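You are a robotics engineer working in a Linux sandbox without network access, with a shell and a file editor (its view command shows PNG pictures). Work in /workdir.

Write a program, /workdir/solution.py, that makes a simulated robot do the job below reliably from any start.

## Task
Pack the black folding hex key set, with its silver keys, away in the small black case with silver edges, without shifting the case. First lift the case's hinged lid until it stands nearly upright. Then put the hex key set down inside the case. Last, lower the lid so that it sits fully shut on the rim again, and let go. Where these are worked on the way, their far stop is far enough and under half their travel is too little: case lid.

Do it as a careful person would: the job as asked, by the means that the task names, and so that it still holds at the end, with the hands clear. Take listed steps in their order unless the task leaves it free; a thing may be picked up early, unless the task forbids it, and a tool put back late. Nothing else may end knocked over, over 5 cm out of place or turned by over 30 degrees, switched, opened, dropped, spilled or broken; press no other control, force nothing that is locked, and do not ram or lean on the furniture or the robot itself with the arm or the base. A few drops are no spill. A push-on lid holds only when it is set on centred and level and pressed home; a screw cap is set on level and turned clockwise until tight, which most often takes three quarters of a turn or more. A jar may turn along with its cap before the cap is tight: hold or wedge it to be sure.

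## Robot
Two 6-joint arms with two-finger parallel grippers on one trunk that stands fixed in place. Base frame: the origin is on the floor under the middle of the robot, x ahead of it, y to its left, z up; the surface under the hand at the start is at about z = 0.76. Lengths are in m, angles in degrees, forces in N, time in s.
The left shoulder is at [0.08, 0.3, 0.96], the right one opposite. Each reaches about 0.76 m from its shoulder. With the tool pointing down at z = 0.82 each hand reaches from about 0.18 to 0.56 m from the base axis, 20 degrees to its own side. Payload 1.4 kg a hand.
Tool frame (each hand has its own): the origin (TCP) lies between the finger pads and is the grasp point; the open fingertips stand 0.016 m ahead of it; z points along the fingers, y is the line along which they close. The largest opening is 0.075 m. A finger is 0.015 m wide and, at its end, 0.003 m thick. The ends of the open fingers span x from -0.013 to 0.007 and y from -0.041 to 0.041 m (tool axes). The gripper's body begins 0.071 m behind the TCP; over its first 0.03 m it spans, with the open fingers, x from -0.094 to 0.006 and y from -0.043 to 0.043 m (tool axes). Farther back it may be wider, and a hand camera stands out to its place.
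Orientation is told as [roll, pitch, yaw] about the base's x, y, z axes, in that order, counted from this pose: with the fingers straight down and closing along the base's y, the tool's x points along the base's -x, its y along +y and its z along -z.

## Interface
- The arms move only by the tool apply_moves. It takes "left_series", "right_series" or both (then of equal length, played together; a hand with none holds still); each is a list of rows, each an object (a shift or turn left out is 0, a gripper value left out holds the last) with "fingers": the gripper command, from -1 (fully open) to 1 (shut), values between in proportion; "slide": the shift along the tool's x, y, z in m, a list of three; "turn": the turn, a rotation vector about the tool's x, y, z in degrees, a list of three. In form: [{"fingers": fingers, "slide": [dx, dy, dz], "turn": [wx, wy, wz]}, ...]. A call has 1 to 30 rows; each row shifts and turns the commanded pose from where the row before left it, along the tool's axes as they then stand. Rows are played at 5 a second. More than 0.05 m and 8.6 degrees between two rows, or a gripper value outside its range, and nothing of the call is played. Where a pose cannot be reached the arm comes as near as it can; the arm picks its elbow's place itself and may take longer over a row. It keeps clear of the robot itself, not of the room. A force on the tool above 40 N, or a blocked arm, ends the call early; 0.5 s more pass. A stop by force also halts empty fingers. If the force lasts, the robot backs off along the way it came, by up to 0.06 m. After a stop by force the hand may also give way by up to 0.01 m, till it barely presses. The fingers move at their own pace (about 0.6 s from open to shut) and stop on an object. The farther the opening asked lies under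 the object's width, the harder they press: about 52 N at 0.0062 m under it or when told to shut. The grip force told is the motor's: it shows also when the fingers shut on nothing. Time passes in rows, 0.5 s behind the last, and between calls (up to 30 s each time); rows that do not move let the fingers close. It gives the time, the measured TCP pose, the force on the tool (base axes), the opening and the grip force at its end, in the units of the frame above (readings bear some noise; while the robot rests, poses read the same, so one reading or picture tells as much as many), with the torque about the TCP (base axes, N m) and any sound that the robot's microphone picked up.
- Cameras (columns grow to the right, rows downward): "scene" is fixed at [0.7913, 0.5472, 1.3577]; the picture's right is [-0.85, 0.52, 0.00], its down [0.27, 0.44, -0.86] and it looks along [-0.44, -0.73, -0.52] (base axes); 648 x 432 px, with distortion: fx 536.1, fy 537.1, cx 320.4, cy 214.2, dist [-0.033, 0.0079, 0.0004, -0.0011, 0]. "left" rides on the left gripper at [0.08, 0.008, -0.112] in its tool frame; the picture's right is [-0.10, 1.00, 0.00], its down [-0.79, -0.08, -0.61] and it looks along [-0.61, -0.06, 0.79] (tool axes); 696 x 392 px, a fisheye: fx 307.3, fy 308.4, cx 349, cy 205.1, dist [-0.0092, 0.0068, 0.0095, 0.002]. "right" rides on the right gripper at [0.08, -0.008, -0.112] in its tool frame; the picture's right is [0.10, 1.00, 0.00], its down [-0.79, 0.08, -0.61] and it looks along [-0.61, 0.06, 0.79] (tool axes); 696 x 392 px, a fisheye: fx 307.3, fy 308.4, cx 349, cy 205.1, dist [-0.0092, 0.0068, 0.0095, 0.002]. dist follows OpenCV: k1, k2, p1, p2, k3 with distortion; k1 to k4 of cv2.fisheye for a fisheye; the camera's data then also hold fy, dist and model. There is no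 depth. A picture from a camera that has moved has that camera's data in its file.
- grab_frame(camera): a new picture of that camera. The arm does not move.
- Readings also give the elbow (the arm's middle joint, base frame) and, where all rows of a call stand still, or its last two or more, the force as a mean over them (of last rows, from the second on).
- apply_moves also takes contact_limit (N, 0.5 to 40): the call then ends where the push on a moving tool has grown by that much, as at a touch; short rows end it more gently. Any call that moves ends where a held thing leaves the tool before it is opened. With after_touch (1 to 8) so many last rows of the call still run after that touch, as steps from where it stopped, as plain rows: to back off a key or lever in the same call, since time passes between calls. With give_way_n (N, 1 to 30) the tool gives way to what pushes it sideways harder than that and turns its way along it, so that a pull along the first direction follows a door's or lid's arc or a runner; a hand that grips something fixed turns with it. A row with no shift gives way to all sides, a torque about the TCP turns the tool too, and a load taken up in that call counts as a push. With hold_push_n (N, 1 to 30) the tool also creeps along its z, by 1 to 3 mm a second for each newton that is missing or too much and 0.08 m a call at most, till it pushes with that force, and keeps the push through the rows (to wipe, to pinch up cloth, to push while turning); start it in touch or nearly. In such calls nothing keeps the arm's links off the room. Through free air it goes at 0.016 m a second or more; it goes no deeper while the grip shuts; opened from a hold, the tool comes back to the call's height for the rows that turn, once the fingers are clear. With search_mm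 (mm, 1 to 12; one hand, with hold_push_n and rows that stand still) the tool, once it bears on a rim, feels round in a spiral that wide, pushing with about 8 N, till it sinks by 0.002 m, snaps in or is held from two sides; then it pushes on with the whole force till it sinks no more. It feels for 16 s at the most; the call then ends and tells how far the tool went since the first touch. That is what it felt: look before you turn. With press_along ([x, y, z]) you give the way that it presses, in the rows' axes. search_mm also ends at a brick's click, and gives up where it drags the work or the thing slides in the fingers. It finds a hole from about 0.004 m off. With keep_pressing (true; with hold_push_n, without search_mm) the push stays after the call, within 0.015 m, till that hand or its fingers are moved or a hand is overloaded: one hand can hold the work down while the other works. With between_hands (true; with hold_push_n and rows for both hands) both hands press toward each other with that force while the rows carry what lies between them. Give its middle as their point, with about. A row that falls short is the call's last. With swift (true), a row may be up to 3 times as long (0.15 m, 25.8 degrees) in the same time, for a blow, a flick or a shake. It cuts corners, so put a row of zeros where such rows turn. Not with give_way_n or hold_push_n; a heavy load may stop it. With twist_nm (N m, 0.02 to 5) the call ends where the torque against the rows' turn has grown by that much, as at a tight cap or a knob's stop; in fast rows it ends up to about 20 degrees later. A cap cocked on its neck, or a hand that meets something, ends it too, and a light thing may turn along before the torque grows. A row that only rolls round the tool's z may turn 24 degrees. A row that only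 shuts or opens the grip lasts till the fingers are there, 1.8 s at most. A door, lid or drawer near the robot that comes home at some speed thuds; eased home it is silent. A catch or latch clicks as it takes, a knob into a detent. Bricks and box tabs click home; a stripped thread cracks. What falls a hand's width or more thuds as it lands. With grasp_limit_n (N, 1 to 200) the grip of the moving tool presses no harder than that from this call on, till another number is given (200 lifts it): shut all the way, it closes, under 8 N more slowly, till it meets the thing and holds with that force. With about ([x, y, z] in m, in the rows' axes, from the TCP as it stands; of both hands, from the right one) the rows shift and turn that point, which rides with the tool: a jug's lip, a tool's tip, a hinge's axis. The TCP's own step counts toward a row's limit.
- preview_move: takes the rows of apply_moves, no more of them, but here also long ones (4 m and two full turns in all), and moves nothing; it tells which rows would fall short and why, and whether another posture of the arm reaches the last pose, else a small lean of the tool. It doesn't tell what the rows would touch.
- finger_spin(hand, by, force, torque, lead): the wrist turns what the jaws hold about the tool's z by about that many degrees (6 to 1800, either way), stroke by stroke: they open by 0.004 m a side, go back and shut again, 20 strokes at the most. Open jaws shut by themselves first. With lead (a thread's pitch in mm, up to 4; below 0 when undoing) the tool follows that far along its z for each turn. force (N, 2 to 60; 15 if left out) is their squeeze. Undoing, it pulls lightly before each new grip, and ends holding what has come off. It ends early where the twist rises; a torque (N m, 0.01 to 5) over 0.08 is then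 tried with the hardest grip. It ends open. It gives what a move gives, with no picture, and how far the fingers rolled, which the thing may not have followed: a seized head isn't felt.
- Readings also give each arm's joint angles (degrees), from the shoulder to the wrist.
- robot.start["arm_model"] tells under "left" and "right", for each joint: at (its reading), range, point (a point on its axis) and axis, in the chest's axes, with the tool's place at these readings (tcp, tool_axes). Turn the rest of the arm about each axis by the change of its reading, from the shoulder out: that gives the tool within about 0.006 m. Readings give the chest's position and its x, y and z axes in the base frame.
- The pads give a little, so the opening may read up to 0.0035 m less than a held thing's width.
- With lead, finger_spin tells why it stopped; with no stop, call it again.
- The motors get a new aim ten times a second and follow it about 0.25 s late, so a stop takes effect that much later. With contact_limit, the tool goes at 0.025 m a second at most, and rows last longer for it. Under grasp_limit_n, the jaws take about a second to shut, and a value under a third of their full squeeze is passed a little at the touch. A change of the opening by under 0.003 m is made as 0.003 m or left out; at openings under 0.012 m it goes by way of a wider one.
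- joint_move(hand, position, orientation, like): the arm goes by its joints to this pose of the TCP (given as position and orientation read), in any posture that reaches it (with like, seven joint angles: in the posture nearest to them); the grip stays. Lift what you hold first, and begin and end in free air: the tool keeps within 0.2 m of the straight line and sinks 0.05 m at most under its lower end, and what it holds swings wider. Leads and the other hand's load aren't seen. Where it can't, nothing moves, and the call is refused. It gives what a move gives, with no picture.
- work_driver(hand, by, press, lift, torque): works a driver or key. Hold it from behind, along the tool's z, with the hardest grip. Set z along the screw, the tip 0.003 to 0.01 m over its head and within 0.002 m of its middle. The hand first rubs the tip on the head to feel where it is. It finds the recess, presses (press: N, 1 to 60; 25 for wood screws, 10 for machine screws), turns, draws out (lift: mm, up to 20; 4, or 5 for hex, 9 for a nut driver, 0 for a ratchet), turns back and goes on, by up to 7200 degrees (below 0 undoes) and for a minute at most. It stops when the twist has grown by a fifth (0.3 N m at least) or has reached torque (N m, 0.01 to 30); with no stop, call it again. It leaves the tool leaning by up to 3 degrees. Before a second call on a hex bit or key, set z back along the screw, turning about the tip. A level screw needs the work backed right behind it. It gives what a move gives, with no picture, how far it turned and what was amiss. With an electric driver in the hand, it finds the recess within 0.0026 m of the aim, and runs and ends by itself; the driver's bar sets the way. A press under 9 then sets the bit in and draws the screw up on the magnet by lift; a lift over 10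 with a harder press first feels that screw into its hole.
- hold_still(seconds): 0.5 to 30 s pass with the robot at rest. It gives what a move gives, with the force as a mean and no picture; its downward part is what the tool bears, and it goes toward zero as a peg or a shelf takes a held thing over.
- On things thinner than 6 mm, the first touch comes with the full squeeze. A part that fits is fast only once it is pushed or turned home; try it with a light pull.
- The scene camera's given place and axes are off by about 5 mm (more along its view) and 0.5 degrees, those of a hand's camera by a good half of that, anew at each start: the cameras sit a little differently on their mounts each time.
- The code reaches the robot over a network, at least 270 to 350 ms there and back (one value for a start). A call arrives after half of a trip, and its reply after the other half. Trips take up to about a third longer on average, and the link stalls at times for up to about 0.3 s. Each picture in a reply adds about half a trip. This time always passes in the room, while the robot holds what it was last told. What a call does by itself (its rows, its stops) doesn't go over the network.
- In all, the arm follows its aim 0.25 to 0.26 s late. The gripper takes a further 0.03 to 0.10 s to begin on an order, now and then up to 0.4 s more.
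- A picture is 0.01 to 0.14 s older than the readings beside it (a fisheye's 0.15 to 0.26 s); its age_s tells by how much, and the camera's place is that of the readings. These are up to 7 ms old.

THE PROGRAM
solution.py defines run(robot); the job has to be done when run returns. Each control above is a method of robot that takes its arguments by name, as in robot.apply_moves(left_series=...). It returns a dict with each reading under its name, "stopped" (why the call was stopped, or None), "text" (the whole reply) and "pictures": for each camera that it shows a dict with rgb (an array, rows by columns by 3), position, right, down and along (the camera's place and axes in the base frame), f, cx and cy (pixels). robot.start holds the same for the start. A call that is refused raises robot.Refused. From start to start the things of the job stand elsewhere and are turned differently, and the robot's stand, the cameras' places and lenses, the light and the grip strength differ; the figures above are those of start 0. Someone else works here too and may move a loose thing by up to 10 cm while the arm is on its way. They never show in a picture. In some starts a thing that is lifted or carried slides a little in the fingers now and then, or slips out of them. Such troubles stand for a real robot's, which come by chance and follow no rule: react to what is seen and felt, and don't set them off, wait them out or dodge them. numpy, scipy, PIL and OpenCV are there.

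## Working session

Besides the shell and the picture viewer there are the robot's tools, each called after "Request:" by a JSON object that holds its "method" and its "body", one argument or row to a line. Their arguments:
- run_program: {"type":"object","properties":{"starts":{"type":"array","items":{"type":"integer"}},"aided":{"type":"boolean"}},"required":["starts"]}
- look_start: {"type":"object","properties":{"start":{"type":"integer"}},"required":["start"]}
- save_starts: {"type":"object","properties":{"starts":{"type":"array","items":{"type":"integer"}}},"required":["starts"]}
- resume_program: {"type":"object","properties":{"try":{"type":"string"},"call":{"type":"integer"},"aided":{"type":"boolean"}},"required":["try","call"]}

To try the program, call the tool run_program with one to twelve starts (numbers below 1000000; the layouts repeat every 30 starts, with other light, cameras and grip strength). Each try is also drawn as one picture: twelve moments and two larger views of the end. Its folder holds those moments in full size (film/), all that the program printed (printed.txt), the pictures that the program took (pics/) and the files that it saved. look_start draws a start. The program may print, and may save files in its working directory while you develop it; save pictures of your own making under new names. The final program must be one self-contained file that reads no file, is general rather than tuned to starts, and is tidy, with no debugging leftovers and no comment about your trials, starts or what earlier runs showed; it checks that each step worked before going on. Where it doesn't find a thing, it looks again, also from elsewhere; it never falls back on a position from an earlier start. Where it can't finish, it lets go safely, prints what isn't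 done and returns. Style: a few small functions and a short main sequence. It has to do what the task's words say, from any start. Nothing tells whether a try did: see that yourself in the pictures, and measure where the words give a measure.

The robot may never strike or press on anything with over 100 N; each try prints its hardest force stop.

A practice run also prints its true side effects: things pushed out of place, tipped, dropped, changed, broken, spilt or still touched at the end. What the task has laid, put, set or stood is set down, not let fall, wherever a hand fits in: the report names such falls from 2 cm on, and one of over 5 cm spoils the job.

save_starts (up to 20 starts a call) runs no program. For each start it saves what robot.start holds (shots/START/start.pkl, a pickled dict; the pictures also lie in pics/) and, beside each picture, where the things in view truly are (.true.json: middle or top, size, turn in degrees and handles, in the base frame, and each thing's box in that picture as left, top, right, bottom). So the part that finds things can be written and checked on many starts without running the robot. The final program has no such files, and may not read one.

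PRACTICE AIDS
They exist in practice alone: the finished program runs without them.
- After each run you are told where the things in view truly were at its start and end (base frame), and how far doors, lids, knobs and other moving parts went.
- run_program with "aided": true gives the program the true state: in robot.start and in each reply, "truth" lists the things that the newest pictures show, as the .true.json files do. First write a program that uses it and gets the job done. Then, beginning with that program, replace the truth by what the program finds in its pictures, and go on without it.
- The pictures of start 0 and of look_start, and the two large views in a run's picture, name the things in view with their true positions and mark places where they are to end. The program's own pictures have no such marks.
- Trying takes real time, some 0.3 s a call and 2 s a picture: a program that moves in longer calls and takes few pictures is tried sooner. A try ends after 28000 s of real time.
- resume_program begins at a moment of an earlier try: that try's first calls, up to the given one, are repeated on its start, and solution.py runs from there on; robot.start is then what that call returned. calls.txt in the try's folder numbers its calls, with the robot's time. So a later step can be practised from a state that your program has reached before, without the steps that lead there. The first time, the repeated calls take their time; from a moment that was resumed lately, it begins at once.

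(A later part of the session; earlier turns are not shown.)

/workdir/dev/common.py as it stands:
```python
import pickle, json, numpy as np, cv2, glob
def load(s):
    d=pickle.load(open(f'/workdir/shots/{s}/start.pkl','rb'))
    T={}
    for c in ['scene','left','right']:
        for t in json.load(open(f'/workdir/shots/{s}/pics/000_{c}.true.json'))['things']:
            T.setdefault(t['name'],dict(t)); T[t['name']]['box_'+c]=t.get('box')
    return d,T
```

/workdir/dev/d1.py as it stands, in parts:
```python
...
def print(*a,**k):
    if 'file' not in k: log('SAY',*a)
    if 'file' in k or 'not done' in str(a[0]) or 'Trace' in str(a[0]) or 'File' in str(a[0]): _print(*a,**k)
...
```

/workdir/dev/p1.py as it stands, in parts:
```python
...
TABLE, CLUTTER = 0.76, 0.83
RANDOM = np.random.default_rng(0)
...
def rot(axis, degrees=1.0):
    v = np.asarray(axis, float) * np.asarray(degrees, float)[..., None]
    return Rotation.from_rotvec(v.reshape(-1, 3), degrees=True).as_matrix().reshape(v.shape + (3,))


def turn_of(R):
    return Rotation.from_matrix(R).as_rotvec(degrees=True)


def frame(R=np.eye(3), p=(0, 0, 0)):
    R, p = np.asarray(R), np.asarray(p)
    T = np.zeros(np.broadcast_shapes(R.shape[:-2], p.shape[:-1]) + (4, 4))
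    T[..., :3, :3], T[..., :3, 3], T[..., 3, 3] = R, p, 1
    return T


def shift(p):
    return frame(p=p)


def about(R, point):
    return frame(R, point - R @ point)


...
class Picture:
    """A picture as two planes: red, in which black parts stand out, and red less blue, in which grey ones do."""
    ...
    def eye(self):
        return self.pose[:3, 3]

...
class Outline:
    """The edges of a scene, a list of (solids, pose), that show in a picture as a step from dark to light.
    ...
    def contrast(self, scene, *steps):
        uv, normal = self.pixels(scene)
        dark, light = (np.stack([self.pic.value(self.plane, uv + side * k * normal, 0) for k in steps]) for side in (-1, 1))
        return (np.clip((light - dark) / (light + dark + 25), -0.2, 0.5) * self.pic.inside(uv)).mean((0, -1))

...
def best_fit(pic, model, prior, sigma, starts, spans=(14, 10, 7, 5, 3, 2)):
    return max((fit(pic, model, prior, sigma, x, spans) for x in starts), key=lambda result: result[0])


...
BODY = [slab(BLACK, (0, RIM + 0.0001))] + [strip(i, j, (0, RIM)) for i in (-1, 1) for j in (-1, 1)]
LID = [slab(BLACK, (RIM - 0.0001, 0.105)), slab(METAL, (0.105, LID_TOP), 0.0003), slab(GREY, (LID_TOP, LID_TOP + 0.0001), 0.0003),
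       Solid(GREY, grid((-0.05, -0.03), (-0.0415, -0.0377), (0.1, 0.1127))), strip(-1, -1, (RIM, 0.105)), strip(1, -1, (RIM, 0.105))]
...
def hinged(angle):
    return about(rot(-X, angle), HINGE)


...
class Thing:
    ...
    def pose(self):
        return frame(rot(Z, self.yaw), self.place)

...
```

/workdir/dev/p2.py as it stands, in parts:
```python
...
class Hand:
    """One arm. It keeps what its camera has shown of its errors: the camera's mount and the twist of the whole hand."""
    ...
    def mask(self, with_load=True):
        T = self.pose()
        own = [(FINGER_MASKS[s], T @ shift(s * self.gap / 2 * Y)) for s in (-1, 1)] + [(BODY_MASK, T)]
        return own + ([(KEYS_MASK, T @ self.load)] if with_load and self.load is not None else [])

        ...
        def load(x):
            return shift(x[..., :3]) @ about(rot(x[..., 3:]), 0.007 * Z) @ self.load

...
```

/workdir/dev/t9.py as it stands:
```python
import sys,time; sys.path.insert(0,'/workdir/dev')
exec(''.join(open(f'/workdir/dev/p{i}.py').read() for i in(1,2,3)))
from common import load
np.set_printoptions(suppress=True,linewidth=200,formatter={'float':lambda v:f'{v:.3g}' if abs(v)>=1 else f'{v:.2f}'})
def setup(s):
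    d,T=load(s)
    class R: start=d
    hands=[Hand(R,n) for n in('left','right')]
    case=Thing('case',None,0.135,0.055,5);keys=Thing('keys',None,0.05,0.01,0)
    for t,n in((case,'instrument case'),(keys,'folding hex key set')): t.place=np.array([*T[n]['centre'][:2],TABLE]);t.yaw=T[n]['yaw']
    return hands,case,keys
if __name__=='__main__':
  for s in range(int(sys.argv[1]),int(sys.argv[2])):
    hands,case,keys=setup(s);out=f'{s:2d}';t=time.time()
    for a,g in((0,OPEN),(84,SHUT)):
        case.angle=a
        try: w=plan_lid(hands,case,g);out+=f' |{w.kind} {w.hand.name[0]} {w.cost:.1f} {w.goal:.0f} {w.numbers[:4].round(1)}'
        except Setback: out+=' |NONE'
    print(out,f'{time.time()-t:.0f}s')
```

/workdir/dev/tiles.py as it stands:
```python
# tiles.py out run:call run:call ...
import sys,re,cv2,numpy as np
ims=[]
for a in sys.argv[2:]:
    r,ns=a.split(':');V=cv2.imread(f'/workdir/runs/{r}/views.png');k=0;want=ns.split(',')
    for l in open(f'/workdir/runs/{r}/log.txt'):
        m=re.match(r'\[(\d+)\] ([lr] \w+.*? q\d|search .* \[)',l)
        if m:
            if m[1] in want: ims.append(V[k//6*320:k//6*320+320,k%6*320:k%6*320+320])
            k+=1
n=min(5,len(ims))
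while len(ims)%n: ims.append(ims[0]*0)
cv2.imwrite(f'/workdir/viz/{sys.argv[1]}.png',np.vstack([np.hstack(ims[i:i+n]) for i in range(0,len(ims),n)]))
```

```bash
cd /workdir; python3 dev/sl.py runs/018_start{6,9,20,28}; grep -h "SAY\|REFUSED\|STOP\|TEXT" runs/018_start{6,9,28}/log.txt | cut -c1-200; echo; grep -v "  move" runs/018_start20/log.txt | cut -c1-190 | head -120
```

```text
== runs/018_start6
 8 pinch l p60 g47 -0->43 d[-1. -1.] y0 z0 
 33 lift l p3 g86 43->88 d[1. 1.] y0 z0 
 94 push r p33 g-3 88->-0 d[0. 0.] y0 z0 
[133] end lid -0 case [1.0 -3.5 0.0] y1 hex [13.2 5.6 15.0] y178 t0
== runs/018_start9
 5 pinch r p-39 g47 -0->46 d[-2.  2.] y0 z0 
 30 lift r p10 g86 46->87 d[0. 2.] y-2 z0 
 155 push r p39 g-3 88->-0 d[-1.  0.] y-1 z0 
[193] end lid -0 case [-1.4 5.9 0.0] y-2 hex [-1.5 -4.0 15.0] y-180 t0
== runs/018_start20
 5 pinch l p-55 g47 -0->45 d[-1.  2.] y-2 z1 
 31 lift r p-2 g86 45->45 d[0. 0.] y0 z0 [the case was not clearly seen from close]
 41 lift r p-4 g86 45->45 d[0. 0.] y0 z0 [the case was not clearly seen from close]
 53 lift r p1 g86 45->44 d[13.  5.] y-1 z0 
 80 lift r p-3 g86 44->44 d[0. 0.] y0 z0 [the case was not clearly seen from close]
 93 lift r p-6 g86 44->45 d[14.  5.] y-2 z0 
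 120 lift l p4 g86 45->52 d[ 9. 16.] y-13 z0 
 148 lift l p-2 g86 52->88 d[1. 3.] y-2 z0 
 246 push l p42 g-3 88->-0 d[0. 0.] y0 z0 
[282] end lid -0 case [37.6 33.6 0.0] y-22 hex [-0.7 -8.6 20.0] y4 t90
== runs/018_start28
 5 pinch l p-60 g47 -0->44 d[-5.  4.] y0 z0 
 36 lift r p-8 g86 44->88 d[0. 0.] y0 z0 
 158 push l p46 g-3 88->-0 d[-0.  1.] y0 z0 
[190] end lid -0 case [-4.0 4.6 0.0] y0 hex [-9.2 6.1 20.0] y162 t90
[107] SAY putting the hex key set in: the case was not where it had been
[112] SAY putting the hex key set in: the case was not where it had been
[114] STOP stopped (right hand): the held thing left the tool; the commanded pose is now the measured one
[114] SAY putting the hex key set in: stopped (right hand): the held thing left the tool; the commanded pose is now the measured one
[41] REFUSED joint_move it found no way there; nothing moved
[65] SAY laying the hex key set ready: the hex key set is out of reach
[115] SAY putting the hex key set in: the case was not clearly seen from close by
[127] SAY putting the hex key set in: the case was not clearly seen from close by

[2] r travel [0.0 -50.0 116.0 40.0 0.0 0.0] [-0.3 0.0 -0.6 0.4 0.1 -0.1]
[3] search case 0 q0.74 [679.7 109.1 759.6 62.0 0.1 -0.3 -0.0 0.0]
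[3] r travel [0.0 -50.0 116.0 40.0 0.0 0.0] [-0.3 0.0 -0.6 0.4 0.1 -0.1]
[4] search hex key set 0 q0.87 [503.6 69.9 760.0 6.4 -0.0 -0.0 -0.0 0.0]
[4] r travel [0.0 -50.0 116.0 40.0 0.0 0.0] [-0.3 0.0 -0.6 0.4 0.1 -0.1]
[5] plan pinch left 1.8 47.300000000000004 [0.2 -55.2 0.0 -0.0 1.0 0.0]
[5] l grip 0.075 {} -> 0.075 lid -0 case [0.0 0.0 0.0] y0 hex [-121.2 140.6 10.0] y-56 t0
[6] l travel [-16.0 46.0 44.0 40.0 -4.0 4.0] [0.1 -0.6 0.2 0.1 0.3 -0.2]
[7] l case 12 q0.89 [] [-0.1 6.8 1.7 -1.4 1.8 -1.2 -3.8 0.0] a0.0 lid -0 case [0.0 0.0 0.0] y0 hex [-121.2 140.6 10.0] y-56 t0
[8] l grip 0.034 {} -> 0.0345 lid -0 case [0.0 0.0 0.0] y0 hex [-121.2 140.6 10.0] y-56 t0
[9] l travel [-18.0 57.0 35.0 20.0 -11.0 10.0] [0.2 -0.8 1.0 0.3 0.5 -0.4]
[11] l case 3 q0.63 [] [3.5 2.5 2.5 -0.3 0.6 -0.2 -0.3 0.0] a0.0 lid -0 case [0.0 0.0 0.0] y0 hex [-121.2 140.6 10.0] y-56 t0
[13] l case 3 q0.75 [] [1.6 1.2 -1.1 0.0 -0.0 -0.1 -0.0 0.0] a0.0 lid -0 case [0.0 0.0 0.0] y0 hex [-121.2 140.6 10.0] y-56 t0
[17] l grip 0 {'force': 12} -> 0.0198 lid -0 case [-0.9 -0.5 0.0] y-1 hex [-122.7 138.9 10.0] y-55 t0
[28] l grip 0.034 {} -> 0.0338 lid 45 case [-0.9 1.8 0.0] y-2 hex [-125.0 134.5 10.0] y-54 t0
[30] l travel [-15.0 35.0 56.0 36.0 -5.0 13.0] [-0.2 0.6 0.3 -0.8 -0.0 -0.2]
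[31] l case 12 q0.91 [0.9] [-5.4 -0.3 -0.8 -0.4 -0.3 -0.7 -0.1 10.5] a35.5 lid 45 case [-0.9 1.8 0.0] y-2 hex [-125.0 134.5 10.0] y-54 t0
[31] l grip 0.034 {} -> 0.0338 lid 45 case [-0.9 1.8 0.0] y-2 hex [-125.0 134.5 10.0] y-54 t0
[31] plan lift right 1.5 86.0 [25.5 -2.1 80.6 -0.1 1.0 -0.1]
[31] r grip 0.075 {} -> 0.075 lid 45 case [-0.9 1.8 0.0] y-2 hex [-125.0 134.5 10.0] y-54 t0
[33] r travel [24.0 53.0 41.0 27.0 16.0 85.0] [-0.0 -0.4 0.8 0.2 -0.3 -0.3]
[34] r case 12 q0.90 [0.88] [-3.4 1.0 -4.0 1.0 -3.2 -4.1 3.5 4.8] a44.8 lid 45 case [-0.9 1.8 0.0] y-2 hex [-125.0 134.5 10.0] y-54 t0
[35] r grip 0 {} -> 0.0 lid 45 case [-0.9 1.8 0.0] y-2 hex [-125.0 134.5 10.0] y-54 t0
[38] r travel [15.0 78.0 38.0 -42.0 70.0 -86.0] [0.1 -0.4 0.1 0.4 -0.1 -0.0]
[40] r case 3 q0.26 [] [11.1 5.3 5.8 0.4 0.6 -0.5 -0.5 2.8] a47.6 lid 45 case [-0.9 1.8 0.0] y-2 hex [-125.0 134.5 10.0] y-54 t0
[40] SAY opening the lid: the case was not clearly seen from close by
[40] l grip 0.034 {} -> 0.0338 lid 45 case [-0.9 1.8 0.0] y-2 hex [-125.0 134.5 10.0] y-54 t0
[41] plan lift right 1.6 86.0 [26.5 -4.0 82.8 -0.0 1.0 -0.1]
[42] r grip 0.075 {} -> 0.075 lid 45 case [-0.9 1.8 0.0] y-2 hex [-125.0 134.5 10.0] y-54 t0
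[45] r travel [25.0 51.0 43.0 27.0 15.0 79.0] [-0.1 2.3 0.9 0.7 0.2 0.1]
[46] r case 12 q0.88 [0.87] [-2.1 -1.0 -11.4 0.2 -0.3 1.2 0.0 -9.9] a45.1 lid 45 case [-0.9 1.8 0.0] y-2 hex [-125.0 134.5 10.0] y-54 t0
[47] r grip 0 {} -> 0.0 lid 45 case [-0.9 1.8 0.0] y-2 hex [-125.0 134.5 10.0] y-54 t0
[50] r travel [15.0 78.0 34.0 -21.0 71.0 -105.0] [0.1 -0.4 0.3 0.7 -0.1 -0.2]
[52] r case 3 q0.17 [] [10.0 9.8 12.5 1.0 1.1 -0.3 0.0 5.4] a50.5 lid 45 case [-0.9 1.8 0.0] y-2 hex [-125.0 134.5 10.0] y-54 t0
[52] SAY opening the lid: the case was not clearly seen from close by
[52] l grip 0.034 {} -> 0.0338 lid 45 case [-0.9 1.8 0.0] y-2 hex [-125.0 134.5 10.0] y-54 t0
[53] plan lift right 1.7 86.0 [26.3 0.8 79.7 -0.1 1.0 -0.1]
[54] r grip 0.075 {} -> 0.075 lid 45 case [-0.9 1.8 0.0] y-2 hex [-125.0 134.5 10.0] y-54 t0
[57] r travel [25.0 53.0 41.0 29.0 14.0 79.0] [-0.2 -0.4 0.4 -0.5 0.3 -0.1]
[58] r case 12 q0.90 [0.89] [2.4 1.5 11.0 -0.1 0.3 -0.9 -0.0 5.8] a45.8 lid 45 case [-0.9 1.8 0.0] y-2 hex [-125.0 134.5 10.0] y-54 t0
[59] r grip 0 {} -> 0.0 lid 45 case [-0.9 1.8 0.0] y-2 hex [-125.0 134.5 10.0] y-54 t0
[62] r travel [15.0 81.0 33.0 -41.0 50.0 79.0] [-0.0 -0.5 0.3 0.2 -0.3 0.1]
[64] r case 3 q0.50 [] [5.0 -3.3 4.4 0.6 -0.4 -0.5 -0.0 -0.2] a45.7 lid 45 case [-0.9 1.8 0.0] y-2 hex [-125.0 134.5 10.0] y-54 t0
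[66] r case 3 q0.56 [] [1.2 1.7 1.6 0.1 -0.1 -0.3 -0.0 -0.4] a45.2 lid 44 case [-0.9 1.8 0.0] y-2 hex [-125.0 134.5 10.0] y-54 t0
[75] l grip 0.034 {} -> 0.0338 lid 44 case [12.4 6.6 0.0] y-3 hex [-140.4 126.8 10.0] y-53 t0
[79] r travel [25.0 42.0 57.0 18.0 13.0 82.0] [-0.0 -0.7 0.2 0.2 0.1 -0.2]
[80] r case 12 q0.90 [0.9] [-5.0 15.9 -7.5 -1.8 -0.2 0.4 -0.1 3.5] a43.5 lid 44 case [12.4 6.6 0.0] y-3 hex [-140.4 126.8 10.0] y-53 t0
[80] l grip 0.034 {} -> 0.0338 lid 44 case [12.4 6.6 0.0] y-3 hex [-140.4 126.8 10.0] y-53 t0
[80] plan lift right 0.8 86.0 [50.4 -3.0 -81.0 -0.1 1.0 -0.1]
[81] r grip 0.075 {} -> 0.0745 lid 44 case [12.4 6.6 0.0] y-3 hex [-140.4 126.8 10.0] y-53 t0
[82] r travel [31.0 50.0 45.0 28.0 17.0 -98.0] [-0.2 -0.9 0.8 -0.4 -0.2 0.3]
[83] r case 12 q0.75 [0.75] [5.7 8.1 11.6 1.3 0.3 -0.2 0.2 2.5] a42.5 lid 44 case [12.4 6.6 0.0] y-3 hex [-140.4 126.8 10.0] y-53 t0
[84] r grip 0 {} -> 0.0 lid 44 case [12.4 6.6 0.0] y-3 hex [-140.4 126.8 10.0] y-53 t0
[86] REFUSED joint_move it found no way there; nothing moved
[88] r travel [18.0 83.0 35.0 -51.0 61.0 -86.0] [0.1 -0.9 0.1 0.1 -0.0 -0.1]
[90] r case 3 q0.24 [] [6.5 -1.8 -2.6 -0.6 -0.4 -0.2 -0.7 3.8] a46.3 lid 44 case [12.4 6.6 0.0] y-3 hex [-140.4 126.8 10.0] y-53 t0
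[92] r case 3 q0.19 [] [5.9 -1.4 -2.2 -0.4 -0.3 -0.2 -0.6 2.9] a45.3 lid 44 case [12.4 6.6 0.0] y-3 hex [-140.4 126.8 10.0] y-53 t0
[92] SAY opening the lid: the case was not clearly seen from close by
[92] l grip 0.034 {} -> 0.0338 lid 44 case [12.4 6.6 0.0] y-3 hex [-140.4 126.8 10.0] y-53 t0
[93] plan lift right 0.9 86.0 [41.8 -5.7 -80.4 0.1 -1.0 -0.1]
[94] r grip 0.075 {} -> 0.075 lid 44 case [12.4 6.6 0.0] y-3 hex [-140.4 126.8 10.0] y-53 t0
[97] r travel [31.0 49.0 45.0 26.0 16.0 -89.0] [0.0 -0.9 0.0 -0.2 0.2 0.1]
[98] r case 12 q0.76 [0.76] [5.2 -5.3 -0.7 -0.9 0.2 -0.0 -0.2 -10.9] a44.1 lid 44 case [12.4 6.6 0.0] y-3 hex [-140.4 126.8 10.0] y-53 t0
[99] r grip 0 {} -> 0.0 lid 44 case [12.4 6.6 0.0] y-3 hex [-140.4 126.8 10.0] y-53 t0
[102] r travel [16.0 80.0 33.0 -42.0 44.0 75.0] [0.0 -0.5 -0.7 0.0 -0.1 -0.1]
[104] r case 3 q0.59 [] [-1.4 -4.0 -3.5 -0.2 -0.6 0.0 -0.1 1.1] a45.3 lid 44 case [12.4 6.6 0.0] y-3 hex [-140.4 126.8 10.0] y-53 t0
[106] r case 3 q0.62 [] [-1.4 0.8 -0.4 -0.4 -0.0 0.1 -0.1 -0.2] a45.1 lid 44 case [12.4 6.6 0.0] y-3 hex [-140.4 126.8 10.0] y-53 t0
[115] l grip 0.034 {} -> 0.0338 lid 45 case [26.5 11.8 0.0] y-5 hex [-158.4 115.4 10.0] y-51 t0
[119] r travel [27.0 43.0 55.0 17.0 11.0 83.0] [0.0 -1.0 0.8 -0.3 0.0 0.0]
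[120] r case 12 q0.90 [0.9] [-8.0 16.5 -5.7 -1.6 0.0 0.2 -0.1 4.2] a44.2 lid 45 case [26.5 11.8 0.0] y-5 hex [-158.4 115.4 10.0] y-51 t0
[120] l grip 0.034 {} -> 0.0338 lid 45 case [26.5 11.8 0.0] y-5 hex [-158.4 115.4 10.0] y-51 t0
[120] plan lift left 3.5 86.0 [50.2 4.1 67.7 0.2 1.0 -0.1]
[121] l grip 0.075 {} -> 0.0745 lid 45 case [26.5 11.8 0.0] y-5 hex [-158.4 115.4 10.0] y-51 t0
[123] l travel [-34.0 39.0 63.0 30.0 34.0 61.0] [0.0 -0.6 0.1 0.3 -0.7 -0.3]
[124] l case 12 q0.73 [0.71] [0.5 -5.3 2.6 -0.4 0.3 1.0 -0.1 -15.4] a39.6 lid 45 case [26.5 11.8 0.0] y-5 hex [-158.4 115.4 10.0] y-51 t0
[125] l grip 0 {} -> 0.0 lid 45 case [26.5 11.8 0.0] y-5 hex [-158.4 115.4 10.0] y-51 t0
[128] l travel [-39.0 82.0 23.0 -27.0 70.0 60.0] [0.2 -1.0 0.2 0.4 -0.2 -0.3]
[130] l case 3 q0.52 [] [-1.8 4.2 2.5 -0.4 0.3 0.1 0.0 3.4] a43.0 lid 45 case [26.5 11.8 0.0] y-5 hex [-158.4 115.4 10.0] y-51 t0
[132] l case 3 q0.46 [] [0.7 -0.2 0.2 0.0 0.1 0.0 -0.0 0.5] a43.5 lid 45 case [26.5 11.8 0.0] y-5 hex [-158.4 115.4 10.0] y-51 t0
[147] l travel [-34.0 29.0 75.0 25.0 34.0 67.0] [-0.2 -0.8 -0.1 -0.3 -0.0 0.0]
[148] l case 12 q0.83 [0.74] [-6.4 15.1 1.0 -10.4 -0.0 0.9 -1.2 -3.2] a51.8 lid 52 case [35.1 27.7 0.0] y-18 hex [-183.5 59.0 10.0] y-38 t0
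[148] plan lift left 1.8 86.0 [56.0 -2.2 76.1 0.2 1.0 -0.1]
[149] l grip 0.075 {} -> 0.075 lid 52 case [35.1 27.7 0.0] y-18 hex [-183.5 59.0 10.0] y-38 t0
[150] l travel [-32.0 30.0 77.0 22.0 31.0 69.0] [-0.2 -0.6 -0.3 0.4 0.4 -0.2]
[151] l case 12 q0.87 [0.85] [3.5 -0.0 -0.8 -0.5 -0.1 0.7 -0.1 -2.2] a52.8 lid 52 case [35.1 27.7 0.0] y-18 hex [-183.5 59.0 10.0] y-38 t0
[152] l grip 0 {} -> 0.0 lid 52 case [35.1 27.7 0.0] y-18 hex [-183.5 59.0 10.0] y-38 t0
[155] l travel [-38.0 76.0 35.0 -40.0 77.0 69.0] [0.1 -0.6 -0.3 -1.2 -0.3 1.1]
[157] l case 3 q0.57 [] [-4.3 -1.1 -0.1 -0.3 -0.0 0.5 0.0 -2.6] a50.2 lid 52 case [35.1 27.7 0.0] y-18 hex [-183.5 59.0 10.0] y-38 t0
[159] l case 3 q0.62 [] [0.8 -0.8 0.1 0.2 0.5 0.1 0.1 -0.3] a49.9 lid 52 case [35.1 27.7 0.0] y-18 hex [-183.5 59.0 10.0] y-38 t0
[172] l travel [-33.0 24.0 85.0 18.0 31.0 72.0] [-0.1 -0.8 -0.2 -0.2 0.0 0.2]
[173] l case 12 q0.87 [0.86] [2.2 6.2 -1.8 -2.2 -0.7 -0.7 -0.2 16.6] a86.6 lid 88 case [35.9 30.4 0.0] y-20 hex [-185.3 49.8 10.0] y-36 t0
[173] pickplan left 18.2 [28.9 -17.5 0.3 -7.5 -6.1 -52.0 6.4 -17.0 -11.9]
[174] r travel [0.0 -50.0 116.0 40.0 0.0 0.0] [0.0 0.0 -0.6 -0.6 -0.0 0.3]
[175] regrasp 16.8 left [-0.8 -16.2 0.2 -0.5 -29.7 -50.1 8.8]
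[175] pickplan left 16.6 [31.8 -19.2 0.4 -3.1 0.4 -50.4 1.3 -13.4 -12.1]
[176] l grip 0.075 {} -> 0.075 lid 88 case [35.9 30.4 0.0] y-20 hex [-185.3 49.8 10.0] y-36 t0
[177] l travel [-31.0 45.0 49.0 58.0 8.0 -22.0] [0.0 -0.5 0.5 -0.2 -0.5 0.5]
[178] l hex  12 q0.76 [] [-4.5 3.5 4.1 0.7 0.0 0.0 0.1 0.0] a0.0 lid 88 case [35.9 30.4 0.0] y-20 hex [-185.3 49.8 10.0] y-36 t0
[178] pickplan left 15.0 [35.9 -21.1 0.3 -0.3 -1.2 -49.0 0.9 -12.1 -13.0]
[179] l grip 0.05 {} -> 0.0499 lid 88 case [35.9 30.4 0.0] y-20 hex [-185.3 49.8 10.0] y-36 t0
[180] l travel [-27.0 55.0 43.0 51.0 12.0 -26.0] [-0.1 -0.6 0.6 0.1 -0.5 0.3]
[183] l hex  3 q0.68 [] [-0.5 2.4 0.0 0.0 0.1 -0.0 -0.1 0.0] a0.0 lid 88 case [35.9 30.4 0.0] y-20 hex [-185.3 49.8 10.0] y-36 t0
[186] l hex  3 q0.66 [] [-1.3 0.4 -0.2 -0.3 0.0 -0.0 -0.2 0.0] a0.0 lid 88 case [35.9 30.4 0.0] y-20 hex [-185.3 49.8 10.0] y-36 t0
[188] l grip 0 {'force': 40} -> 0.0306 lid 88 case [35.9 30.4 0.0] y-20 hex [-185.3 49.8 10.0] y-36 t0
[190] l load q0.69 [] [-1.1 0.3 1.3 -0.1 1.6 -0.8]  lid 88 case [35.9 30.4 0.0] y-20 hex [-186.7 49.7 61.0] y-35 t0
[190] placing [0.3 -47.7 -0.3 8.1 -13.8] low 35 mid [8.1 -13.8 75.4]
[193] l travel [-28.0 44.0 37.0 57.0 29.0 -26.0] [0.2 -0.2 0.5 0.4 -0.3 0.0]
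[194] l case 12 q0.53 [0.05] [-6.6 1.7 -3.3 0.2 -0.0 0.1 0.1 0.1] a84.1 lid 88 case [35.9 30.4 0.0] y-20 hex [-141.0 55.6 194.0] y-30 t19
[195] l load q0.58 [] [-1.9 0.0 1.0 0.3 -0.1 0.0]  lid 88 case [35.9 30.4 0.0] y-20 hex [-140.2 55.0 194.0] y-30 t19
[195] placing [-2.1 -47.5 4.9 -18.5 -10.3] low 37 mid [-18.5 -10.3 78.1]
[198] l travel [-26.0 62.0 27.0 29.0 62.0 -31.0] [-0.2 0.3 0.3 0.7 -0.7 -0.3]
[201] l case 3 q0.43 [] [-0.3 -1.9 4.0 0.0 -0.0 0.1 0.0 -1.2] a82.9 lid 88 case [35.9 30.4 0.0] y-20 hex [-16.9 -2.3 145.0] y-3 t54
[201] SAY putting the hex key set in: the case was not clearly seen from close by
[202] l load q0.44 [] [2.5 0.1 0.4 0.5 -1.6 0.2]  lid 88 case [35.9 30.4 0.0] y-20 hex [-16.9 -2.3 146.0] y-3 t54
[202] placing [1.5 -49.2 0.9 -19.3 -12.2] low 33 mid [-19.3 -12.2 74.0]
[205] l travel [-28.0 44.0 37.0 58.0 31.0 -34.0] [0.2 0.3 -0.2 0.3 -0.2 0.1]
[206] l case 12 q0.00 [0.0] [24.1 3.4 31.0 0.0 -0.4 -0.2 0.4 0.0] a40.0 lid 88 case [35.9 30.4 0.0] y-20 hex [-146.2 46.9 184.0] y-23 t23
[207] r travel [0.0 -50.0 116.0 40.0 0.0 0.0] [0.0 0.0 -0.6 -0.6 -0.0 0.3]
[208] search case 0 q0.40 [508.3 -248.2 760.0 44.9 0.0 -0.0 0.0 0.0]
[208] search case 12 q0.31 [513.5 -247.5 760.0 44.7 -0.0 -0.0 0.0 11.2]
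```

```bash
cd /workdir; awk -F'[][]' '$2>=62 && $2<=76 || $2>=128 && $2<=146' runs/018_start20/log.txt | grep "move" | cut -c1-110; python3 dev/tiles.py a 018_start20:31,34,40,52,64,66,90,104,106,124,130,132,194,201,206
```

```text
[63]   move [-0.7 -0.4 -4.6] 0.0 [-8.1 -2.7 2.8] lid 45 case [-0.9 1.8 0.0] y-2 hex [-125.0 134.5 10.0] y-54 t
[65]   move [-0.4 -1.9 -1.9] 0.0 [-9.8 -3.8 1.9] lid 44 case [-0.9 1.8 0.0] y-2 hex [-125.0 134.5 10.0] y-54 t
[68]   move [1.5 -1.8 0.7] 0.0 [2.0 -0.4 -2.1] lid 44 case [3.5 1.9 0.0] y-2 hex [-129.5 134.3 10.0] y-54 t0
[69]   move [1.6 -0.4 1.9] 0.0 [-9.3 -5.4 4.9] lid 43 case [10.6 5.6 0.0] y-3 hex [-138.7 127.9 10.0] y-53 t0
[70]   move [-2.3 3.1 1.0] 0.0 [9.5 1.6 -3.6] lid 43 case [11.5 6.1 0.0] y-3 hex [-139.5 127.3 10.0] y-53 t0
[71]   move [-0.1 1.2 1.7] 0.0 [8.5 2.2 -2.7] lid 44 case [12.4 6.6 0.0] y-3 hex [-140.4 126.8 10.0] y-53 t0
[72]   move [-0.8 1.1 -0.7] 0.0 [6.9 1.7 -2.7] lid 44 case [12.4 6.6 0.0] y-3 hex [-140.4 126.8 10.0] y-53 t0
[73]   move [-1.3 1.4 -1.1] 0.0 [7.1 1.4 -2.4] lid 44 case [12.4 6.6 0.0] y-3 hex [-140.4 126.8 10.0] y-53 t0
[74]   move [-0.5 0.9 2.5] 0.0 [8.7 2.6 -2.9] lid 44 case [12.4 6.6 0.0] y-3 hex [-140.4 126.8 10.0] y-53 t0
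[75]   move [0.3 -0.0 0.4] 0.0 [10.9 4.4 -4.2] lid 44 case [12.4 6.6 0.0] y-3 hex [-140.4 126.8 10.0] y-53 t0
[76]   move [0.3 -0.0 0.1] 0.0 [7.4 2.9 -3.1] lid 44 case [12.4 6.6 0.0] y-3 hex [-140.4 126.8 10.0] y-53 t0
[129]   move [-1.0 -0.3 -1.4] 0.0 [-3.1 1.9 0.1] lid 45 case [26.5 11.8 0.0] y-5 hex [-158.4 115.4 10.0] y-51 
[131]   move [-0.3 1.1 0.8] 0.0 [8.3 -6.7 -4.4] lid 45 case [26.5 11.8 0.0] y-5 hex [-158.4 115.4 10.0] y-51 t
[134]   move [-0.6 -1.9 1.2] 0.0 [1.7 -2.2 -1.2] lid 43 case [27.4 12.3 0.0] y-5 hex [-159.2 114.8 10.0] y-51 
[135]   move [-0.6 -6.1 0.0] 0.0 [6.3 -7.5 -3.0] lid 41 case [29.2 13.3 0.0] y-6 hex [-162.9 110.9 10.0] y-50 
[136]   move [-0.9 -0.0 -3.3] 0.0 [2.5 -4.4 -3.5] lid 41 case [32.7 15.1 0.0] y-7 hex [-168.0 105.7 10.0] y-49
[137]   move [0.1 -0.6 -1.1] 0.0 [8.4 -8.5 -4.6] lid 41 case [33.6 15.6 0.0] y-8 hex [-170.7 102.2 10.0] y-48 
[138]   move [-0.1 -0.1 -2.0] 0.0 [5.3 -5.7 -3.3] lid 41 case [33.6 15.6 0.0] y-8 hex [-170.7 102.2 10.0] y-48
[139]   move [-0.3 0.5 -1.9] 0.0 [6.3 -7.1 -4.0] lid 42 case [34.8 19.7 0.0] y-11 hex [-176.2 88.9 10.0] y-45 
[140]   move [-0.3 1.0 -1.5] 0.0 [10.4 -8.2 -5.0] lid 44 case [34.3 22.8 0.0] y-14 hex [-179.4 76.7 10.0] y-42
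[141]   move [0.9 0.6 1.4] 0.0 [6.6 -6.0 -3.6] lid 47 case [35.1 25.5 0.0] y-16 hex [-182.0 67.5 10.0] y-40 t0
[142]   move [0.4 1.5 0.5] 0.0 [4.9 -3.7 -0.6] lid 51 case [34.2 27.3 0.0] y-17 hex [-181.7 62.9 10.0] y-39 t0
[143]   move [-0.0 1.3 1.9] 0.0 [6.9 -4.5 -4.3] lid 52 case [35.1 27.7 0.0] y-18 hex [-183.5 59.0 10.0] y-38 t
[144]   move [-0.0 3.8 1.5] 0.0 [-3.9 4.3 -0.4] lid 52 case [35.1 27.7 0.0] y-18 hex [-183.5 59.0 10.0] y-38 t
```

View /workdir/viz/a.png

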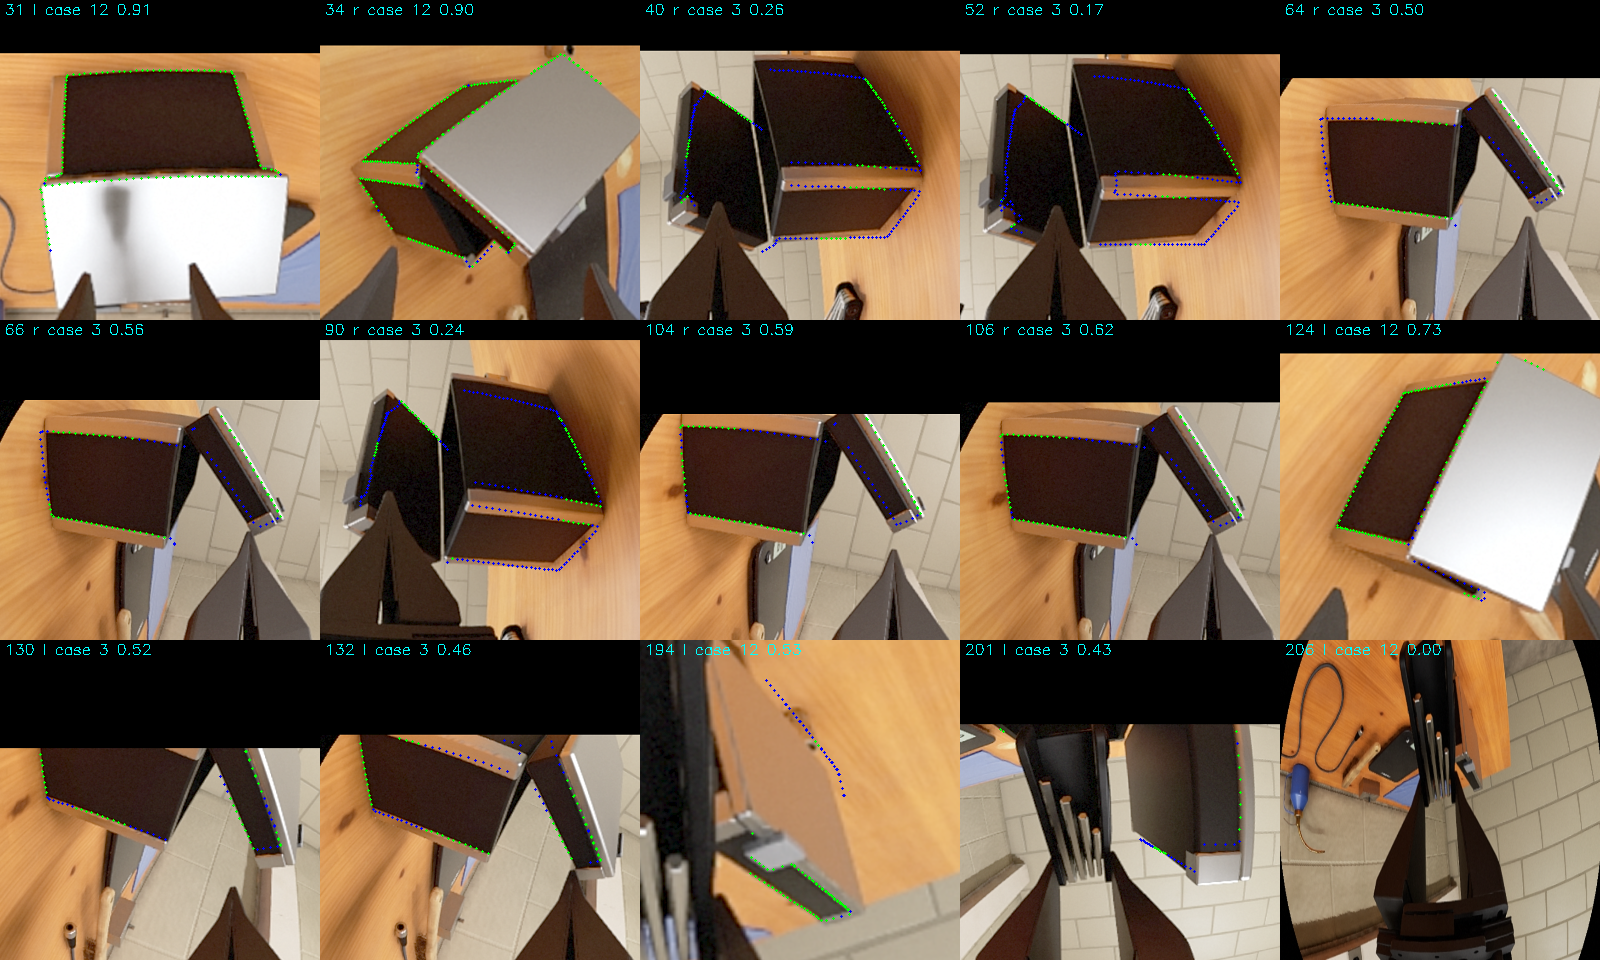

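```bash
cd /workdir/dev; head -30 t14.py t15.py t16.py t17.py t19.py | cut -c1-220; ls ../runs/*/looks.pkl
```

```text
==> t14.py <==
from t9 import *
import pickle,glob
W,H=300,220
im=np.full((4*H,6*W,3),255,np.uint8)
for k,f in enumerate(sorted(glob.glob('../runs/016*/joints.pkl'))):
    J=pickle.load(open(f,'rb'));prev={}
    rows=[]
    for name,kind,aim,read,tgt,force,gap,ld in J:
        if name in prev: rows.append((name=='left',kind=='j',*(aim-read),*(read-prev[name]),*read))
        prev[name]=read
    R=np.array(rows,float);lag,dq,q=R[:,2:8],R[:,8:14],R[:,14:20]
    a1=np.radians(q[:,1]);a2=a1+np.radians(q[:,2]);a3=a2+np.radians(q[:,3]+13.76)
    lever=[0*a1+np.sin(a1)*.264+np.sin(a2)*.252+.1*np.sin(a3),np.sin(a1)*.264+np.sin(a2)*.252*.6+.05*np.sin(a3),np.sin(a2)*.252+.1*np.sin(a3),np.sin(a3),np.sin(a3)*np.sin(np.radians(q[:,4])),q[:,5]]
    for j in range(6):
        L=lever[j];lo,hi=L.min(),L.max()
        for v in(-2,-1,0,1,2): cv2.line(im,(j*W+10,int(k*H+H/2-v*45)),(j*W+W-10,int(k*H+H/2-v*45)),(200,200,200) if v else (0,0,0),1)
        for i in range(len(R)):
            if abs(dq[i,j])<0.15: continue
            c=((0,0,255) if R[i,0] else (0,160,255)) if dq[i,j]>0 else ((255,0,0) if R[i,0] else (200,200,0))
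            p=(int(j*W+10+(L[i]-lo)/(hi-lo)*(W-20)),int(k*H+H/2-np.clip(lag[i,j],-2.3,2.3)*45))
            if R[i,1]: cv2.drawMarker(im,p,c,cv2.MARKER_TILTED_CROSS,6)
            else: cv2.circle(im,p,2,c,-1)
        cv2.putText(im,f'{f[12:19]} j{j} {lo:.2f}..{hi:.2f}',(j*W+10,k*H+14),0,0.45,(0,0,0),1)
cv2.imwrite('../viz/fric.png',im)

==> t15.py <==
from t9 import *
import pickle
J=pickle.load(open('../runs/016_start24/joints.pkl','rb'))
hands,case,keys=setup(24);h=hands[0]
last=[j for j in J if j[0]=='left'][-1];h.read=last[3];h.aim=last[2];h.gap=0
print(h.read,h.pose()[:3,3]);case.angle=48
w=LidWork('lift',h,case,86);w.numbers=np.array([-24.1,-4,-84.6,-0.1,0.3,0])
g=h.joints(w.pose(48,0.04));print(g,h.pose(g)[:3,3])
for c in plan_path(h,g,case):
    print('corner',c,h.pose(c)[:3,3], Rotation.from_matrix(h.pose(c)[:3,:3] @ rot(Y, 180)).as_euler('xyz', degrees=True))
print(h.pose(np.linspace(h.read,g,8))[:,:3,3]*1000)

==> t16.py <==
from t9 import *
import pickle,glob
root=lambda n:np.array([0.06,0.3 if n=='left' else -0.3,0.96])
runs=[pickle.load(open(f,'rb')) for f in sorted(glob.glob('../runs/01[6-9]*/joints.pkl'))]
def ev(gain,S,bias0=0,sg=0,jg=0):
    E=[]
    for J in runs:
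        prev={};bias={};scale={}
        for n,k,aim,read,tgt,force,gap,ld in J:
            lag=aim-read;st=S(read)*scale.setdefault(n,np.ones(6));b0=np.array([0,-bias0*abs(np.sin(np.radians(read[1]))),0,0,0,0])
            if n in prev:
                dq=read-prev[n];mv=np.abs(dq)>0.15;w=np.sign(dq)
                if k=='j':
                    bias[n]=b0+jg*(lag-b0-w*st*0.8)*mv
                else:
                    res=(lag-bias[n]-w*st)*mv
                    if np.abs(res).max()<3: E.append((to_pose(root(n),read+res)-to_pose(root(n),read))[:3,3]*1000)
                    bias[n]=bias[n]+gain*res;scale[n]=np.clip(scale[n]+sg*res*w/S(read),0.6,1.6)
            else: bias[n]=b0
            prev[n]=read
    E=np.array(E);return np.r_[np.sqrt((E**2).mean(0)),np.percentile(np.abs(E[:,2]),[50,90,99])]
for g in(0,0.2,0.35,0.5,0.7,1): print(g,ev(g,stick))
for b in(0.2,0.4): print('b',b,ev(0.5,stick,b))
for sg in(0.05,0.1,0.2): print('sg',sg,ev(0.4,stick,0.2,sg))
for jg in(0.3,0.6): print('jg',jg,ev(0.5,stick,0.2,0,jg))
for a,b in((0.3,0.8),(0.4,0.6),(0.3,1),(0.4,1),(0.5,0.5)):
  for e in(0.3,0.45,0.6):
    print(a,b,e,ev(0.5,lambda q:np.array([0.19,a+b*abs(np.sin(np.radians(q[1]))),e,0.28,0.3,0.25]),0.2))

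==> t17.py <==
from t9 import *
import pickle,glob
root=lambda n:np.array([0.06,0.3 if n=='left' else -0.3,0.96])
def jac(n,q):
    T=to_pose(root(n),q);D=to_pose(root(n),q+0.01*np.eye(6))
    return np.c_[(D[:,:3,3]-T[:3,3])/np.radians(0.01),turn_of(D[:,:3,:3]@T[:3,:3].T)/0.01]
if __name__=='__main__':
  for f in sorted(glob.glob('../runs/01[6-9]*/joints.pkl')):
    J=pickle.load(open(f,'rb'))
    for kind in 'jf':
        R=[(aim-read,jac(n,read)@force) for n,k,aim,read,tgt,force,gap,ld in J if k==kind and not ld]
        lag,tau=np.array(R).transpose(1,0,2);out=''
        for j in range(6):
            m=np.abs(lag[:,j])<2.5;A=np.c_[tau[m,j],np.ones(m.sum())];c=np.linalg.lstsq(A,lag[m,j],rcond=None)[0]
            out+=f' |{c[0]:6.2f} {c[1]:5.2f} r{np.std(lag[m,j]-A@c):.2f}/{np.std(lag[m,j]):.2f}'
        print(f[8:19],kind,out)
  J=pickle.load(open('../runs/017_start25/joints.pkl','rb'))
  for i in range(13,27):
    n,k,aim,read,tgt,force,gap,ld=J[i];print(i,(aim-read).round(1),(jac(n,read)@force).round(2))

==> t19.py <==
from t9 import *
exec(open('/tmp/p3x.py').read())
for s in (8,9,10,20,23,25):
    hands,case,keys=setup(s);out=f'{s:2d}'
    for a in(47,55,62,70):
        case.angle=a
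        w=min((LidWork('lift',h,case,a,86) for h in hands),key=lambda w:w.cost)
        out+=f' |{a} {w.hand.name[0]} {w.cost:.1f} {w.numbers[:4].round()} {w.numbers[5]*1e3:.0f}'
    print(out)
../runs/017_start0/looks.pkl
../runs/017_start25/looks.pkl
../runs/017_start29/looks.pkl
../runs/017_start9/looks.pkl
../runs/018_start20/looks.pkl
../runs/018_start28/looks.pkl
../runs/018_start6/looks.pkl
../runs/018_start9/looks.pkl
```

```bash
cd /workdir/dev; export OMP_NUM_THREADS=1 OPENBLAS_NUM_THREADS=1
cat > t23.py <<'E'
# true camera poses of looks -> errs.pkl
from t9 import *
import pickle,glob,json,os
CASE=lambda T,a:[(BODY,T),(LID,T@hinged(a))]
def looks(run):
    pics={}
    for f in glob.glob(run+'/pics/*.json'):
        j=json.load(open(f));pics[tuple(np.round(j['position'],4))+tuple(np.round(j['along'],3))]=f[:-5]+'.png'
    for r in pickle.load(open(run+'/looks.pkl','rb')):
        d=r['data'];key=np.r_[d['position'],d['along']];k=min(pics,key=lambda k:norm(np.array(k)-key))
        d=dict(d,rgb=cv2.imread(pics[k])[:,:,::-1].copy());h=Hand.__new__(Hand);vars(h).update(r['hand'])
        for a in('load',):
            if getattr(h,a) is not None and np.ndim(getattr(h,a))==0: setattr(h,a,None)
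        yield r,d,h
if __name__=='__main__':
  for run in sys.argv[1:]:
    out=[]
    for r,d,h in looks(run):
        T=r['truth']
        if r['thing'][0]!='case' or 'instrument case' not in T: continue
        c=T['instrument case'];P=frame(rot(Z,c['yaw']),[*c['centre'][:2],TABLE]);a=T['case lid']['now']
        pic=Picture(d);tw=h.twist;h.twist=np.eye(3);F=h.pose();pic.pose=F@h.mount
        # x: error of tool (shift, turn about tcp), yaw, lid
        def model(x): return CASE(inv(shift(x[...,:3])@about(rot(x[...,3:6]),F[:3,3]))@P@frame(rot(Z,x[...,6])),a+x[...,7])+h.mask()
        starts=[np.r_[0,0,0,turn_of(tw),0,0]]
        if out and out[-1]['name']==h.name: starts.append(out[-1]['x'])
        e=Outline(pic,model(starts[0]),150)
        if e.size<30: continue
        C=starts[0]+RANDOM.normal(size=(6000,8))*[.008,.008,.008,2,2,2,0,0]
        sc=e.contrast(model(C),2,6);starts+=list(C[np.argsort(-sc)[:5]])
        q,x=best_fit(pic,model,np.zeros(8),[.015]*3+[5]*3+[.3,.4],starts,(14,10,7,5,3,2,2))
        out.append(dict(name=h.name,n=r['n'],q=h.read,F=F,x=x,score=q,load=h.load is not None,root=h.root,mount=h.mount,given=h.given_mount,was=r['score'],P=P))
    pickle.dump(out,open(run+'/errs.pkl','wb'))
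E
(python3 t23.py ../runs/018_start20 ../runs/017_start{0,9} ../runs/018_start6 & python3 t23.py ../runs/018_start{9,28} ../runs/017_start{25,29}; wait)
python3 - <<'E'
from t9 import *
import pickle
np.set_printoptions(formatter={'float':lambda v:f'{v:5.1f}'})
for e in sorted(pickle.load(open('../runs/018_start20/errs.pkl','rb')),key=lambda e:e['name']):
    if e['score']>0.5 and e['n']<175: print(e['name'][0],f"{e['n']:3d} {e['was'] or 0:.2f}>{e['score']:.2f}",e['q'].round().astype(int),e['x'][:3]*1e3,e['x'][3:6],'tool',e['x'][3:6]@e['F'][:3,:3])
E
```

```text
l   7 0.89>0.89 [-16  45  44  40  -3   4] [  8.0  -2.4  -2.9] [ -1.7   1.2   5.3] tool [ -1.5   0.5  -5.5]
l  11 0.63>0.89 [-18  58  35  19 -11  11] [  3.5  -7.5  -7.1] [ -2.9   2.2   4.3] tool [ -1.3   0.4  -5.4]
l  13 0.75>0.80 [-18  60  36  16 -11  11] [ -0.6  -5.6  -5.2] [ -2.6   3.6   3.0] tool [ -0.0   1.8  -5.1]
l  31 0.91>0.97 [-15  36  56  36  -5  13] [ -1.0  -3.7  -4.5] [ -2.0   1.5   4.9] tool [ -1.1   0.6  -5.3]
l 124 0.73>0.90 [-34  39  64  30  34  61] [  0.5   1.9  -1.5] [ -2.7  -0.6   3.9] tool [  0.4   0.8  -4.7]
l 130 0.52>0.85 [-38  79  31 -31  70  60] [  1.8  -1.0  -3.1] [ -4.0  -1.6   1.4] tool [  0.0   1.6  -4.3]
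l 132 0.46>0.84 [-37  77  36 -41  70  64] [  0.6  -1.4  -4.6] [ -3.9  -2.7   1.3] tool [ -0.7   1.2  -4.7]
l 148 0.83>0.92 [-34  28  75  24  34  67] [  0.7   1.3  -3.4] [ -2.6  -0.4   3.0] tool [  0.3   0.5  -3.9]
l 151 0.87>0.85 [-32  30  77  23  31  69] [  0.1   0.2  -3.0] [ -2.4  -0.6   3.2] tool [  0.1   0.7  -4.0]
l 157 0.57>0.75 [-37  75  39 -42  76  69] [ -3.3   0.0  -4.2] [ -3.5  -4.7   3.4] tool [ -2.8   2.6  -5.6]
l 159 0.62>0.83 [-36  77  42 -51  74  81] [  1.3   2.1  -2.8] [ -4.6  -1.7   1.2] tool [  1.0   1.8  -4.6]
l 173 0.87>0.84 [-33  23  85  18  31  73] [  2.2  -1.1  -3.6] [ -2.6  -0.0   3.4] tool [  0.6   0.8  -4.1]
r  34 0.90>0.89 [24 53 42 27 16 84] [  4.3  -1.3   3.2] [  3.3   4.2  -4.4] tool [  0.6   0.4   6.9]
r  40 0.26>0.74 [ 17  79  39 -42  69 -87] [ -3.3  -5.0  -8.9] [  0.5   7.5   0.9] tool [ -0.1  -0.9   7.6]
r  46 0.88>0.89 [24 54 44 27 15 79] [  4.5  -1.0  13.3] [  3.8   2.8  -4.6] tool [ -0.8   0.3   6.5]
r  52 0.17>0.75 [  17   78   36  -24   70 -103] [ -2.5  -5.6  -6.8] [ -0.6   6.7  -0.2] tool [ -0.9  -0.4   6.7]
r  58 0.90>0.90 [25 52 42 28 14 79] [  3.1  -2.6   2.6] [  3.4   4.2  -4.6] tool [  0.6   0.4   7.0]
r  64 0.50>0.77 [ 16  82  32 -41  48  79] [ -3.7  -4.8   4.3] [  2.6   6.3   4.1] tool [ -0.5   3.8   7.0]
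r  66 0.56>0.77 [ 17  83  29 -40  46  76] [ -5.1  -5.2   3.2] [  2.9   6.5   4.2] tool [ -0.7   3.8   7.3]
r  80 0.90>0.91 [25 41 57 18 13 81] [  2.7  -2.6   4.1] [  4.0   4.1  -4.1] tool [  0.4   0.4   7.0]
r  83 0.75>0.73 [ 30  49  46  28  17 -97] [ -4.1  -5.4  -6.3] [  1.9   4.3  -4.6] tool [ -0.9   0.3   6.5]
r  90 0.24>0.77 [ 20  83  35 -51  60 -86] [ -5.0  -2.6  -7.5] [  0.3   6.8   1.2] tool [ -0.9  -0.7   6.8]
r  92 0.19>0.75 [ 21  83  35 -52  58 -80] [ -4.3  -3.4  -7.6] [  0.2   7.1   1.4] tool [ -1.1  -0.7   7.2]
r  98 0.76>0.76 [ 31  48  45  25  16 -89] [ -6.8  -1.7  -6.7] [  2.4   4.6  -4.0] tool [ -0.9  -0.1   6.5]
r 104 0.59>0.79 [ 18  81  32 -42  42  75] [ -1.9  -2.2   4.4] [  2.3   7.0   3.3] tool [  0.6   3.2   7.4]
r 106 0.62>0.79 [ 19  83  30 -42  42  77] [ -3.8  -5.0   4.0] [  2.9   6.1   3.3] tool [ -0.3   2.9   7.0]
r 120 0.90>0.90 [27 42 56 17 11 83] [  4.2  -3.0   3.0] [  4.0   4.1  -4.1] tool [  0.4   0.3   7.0]
```

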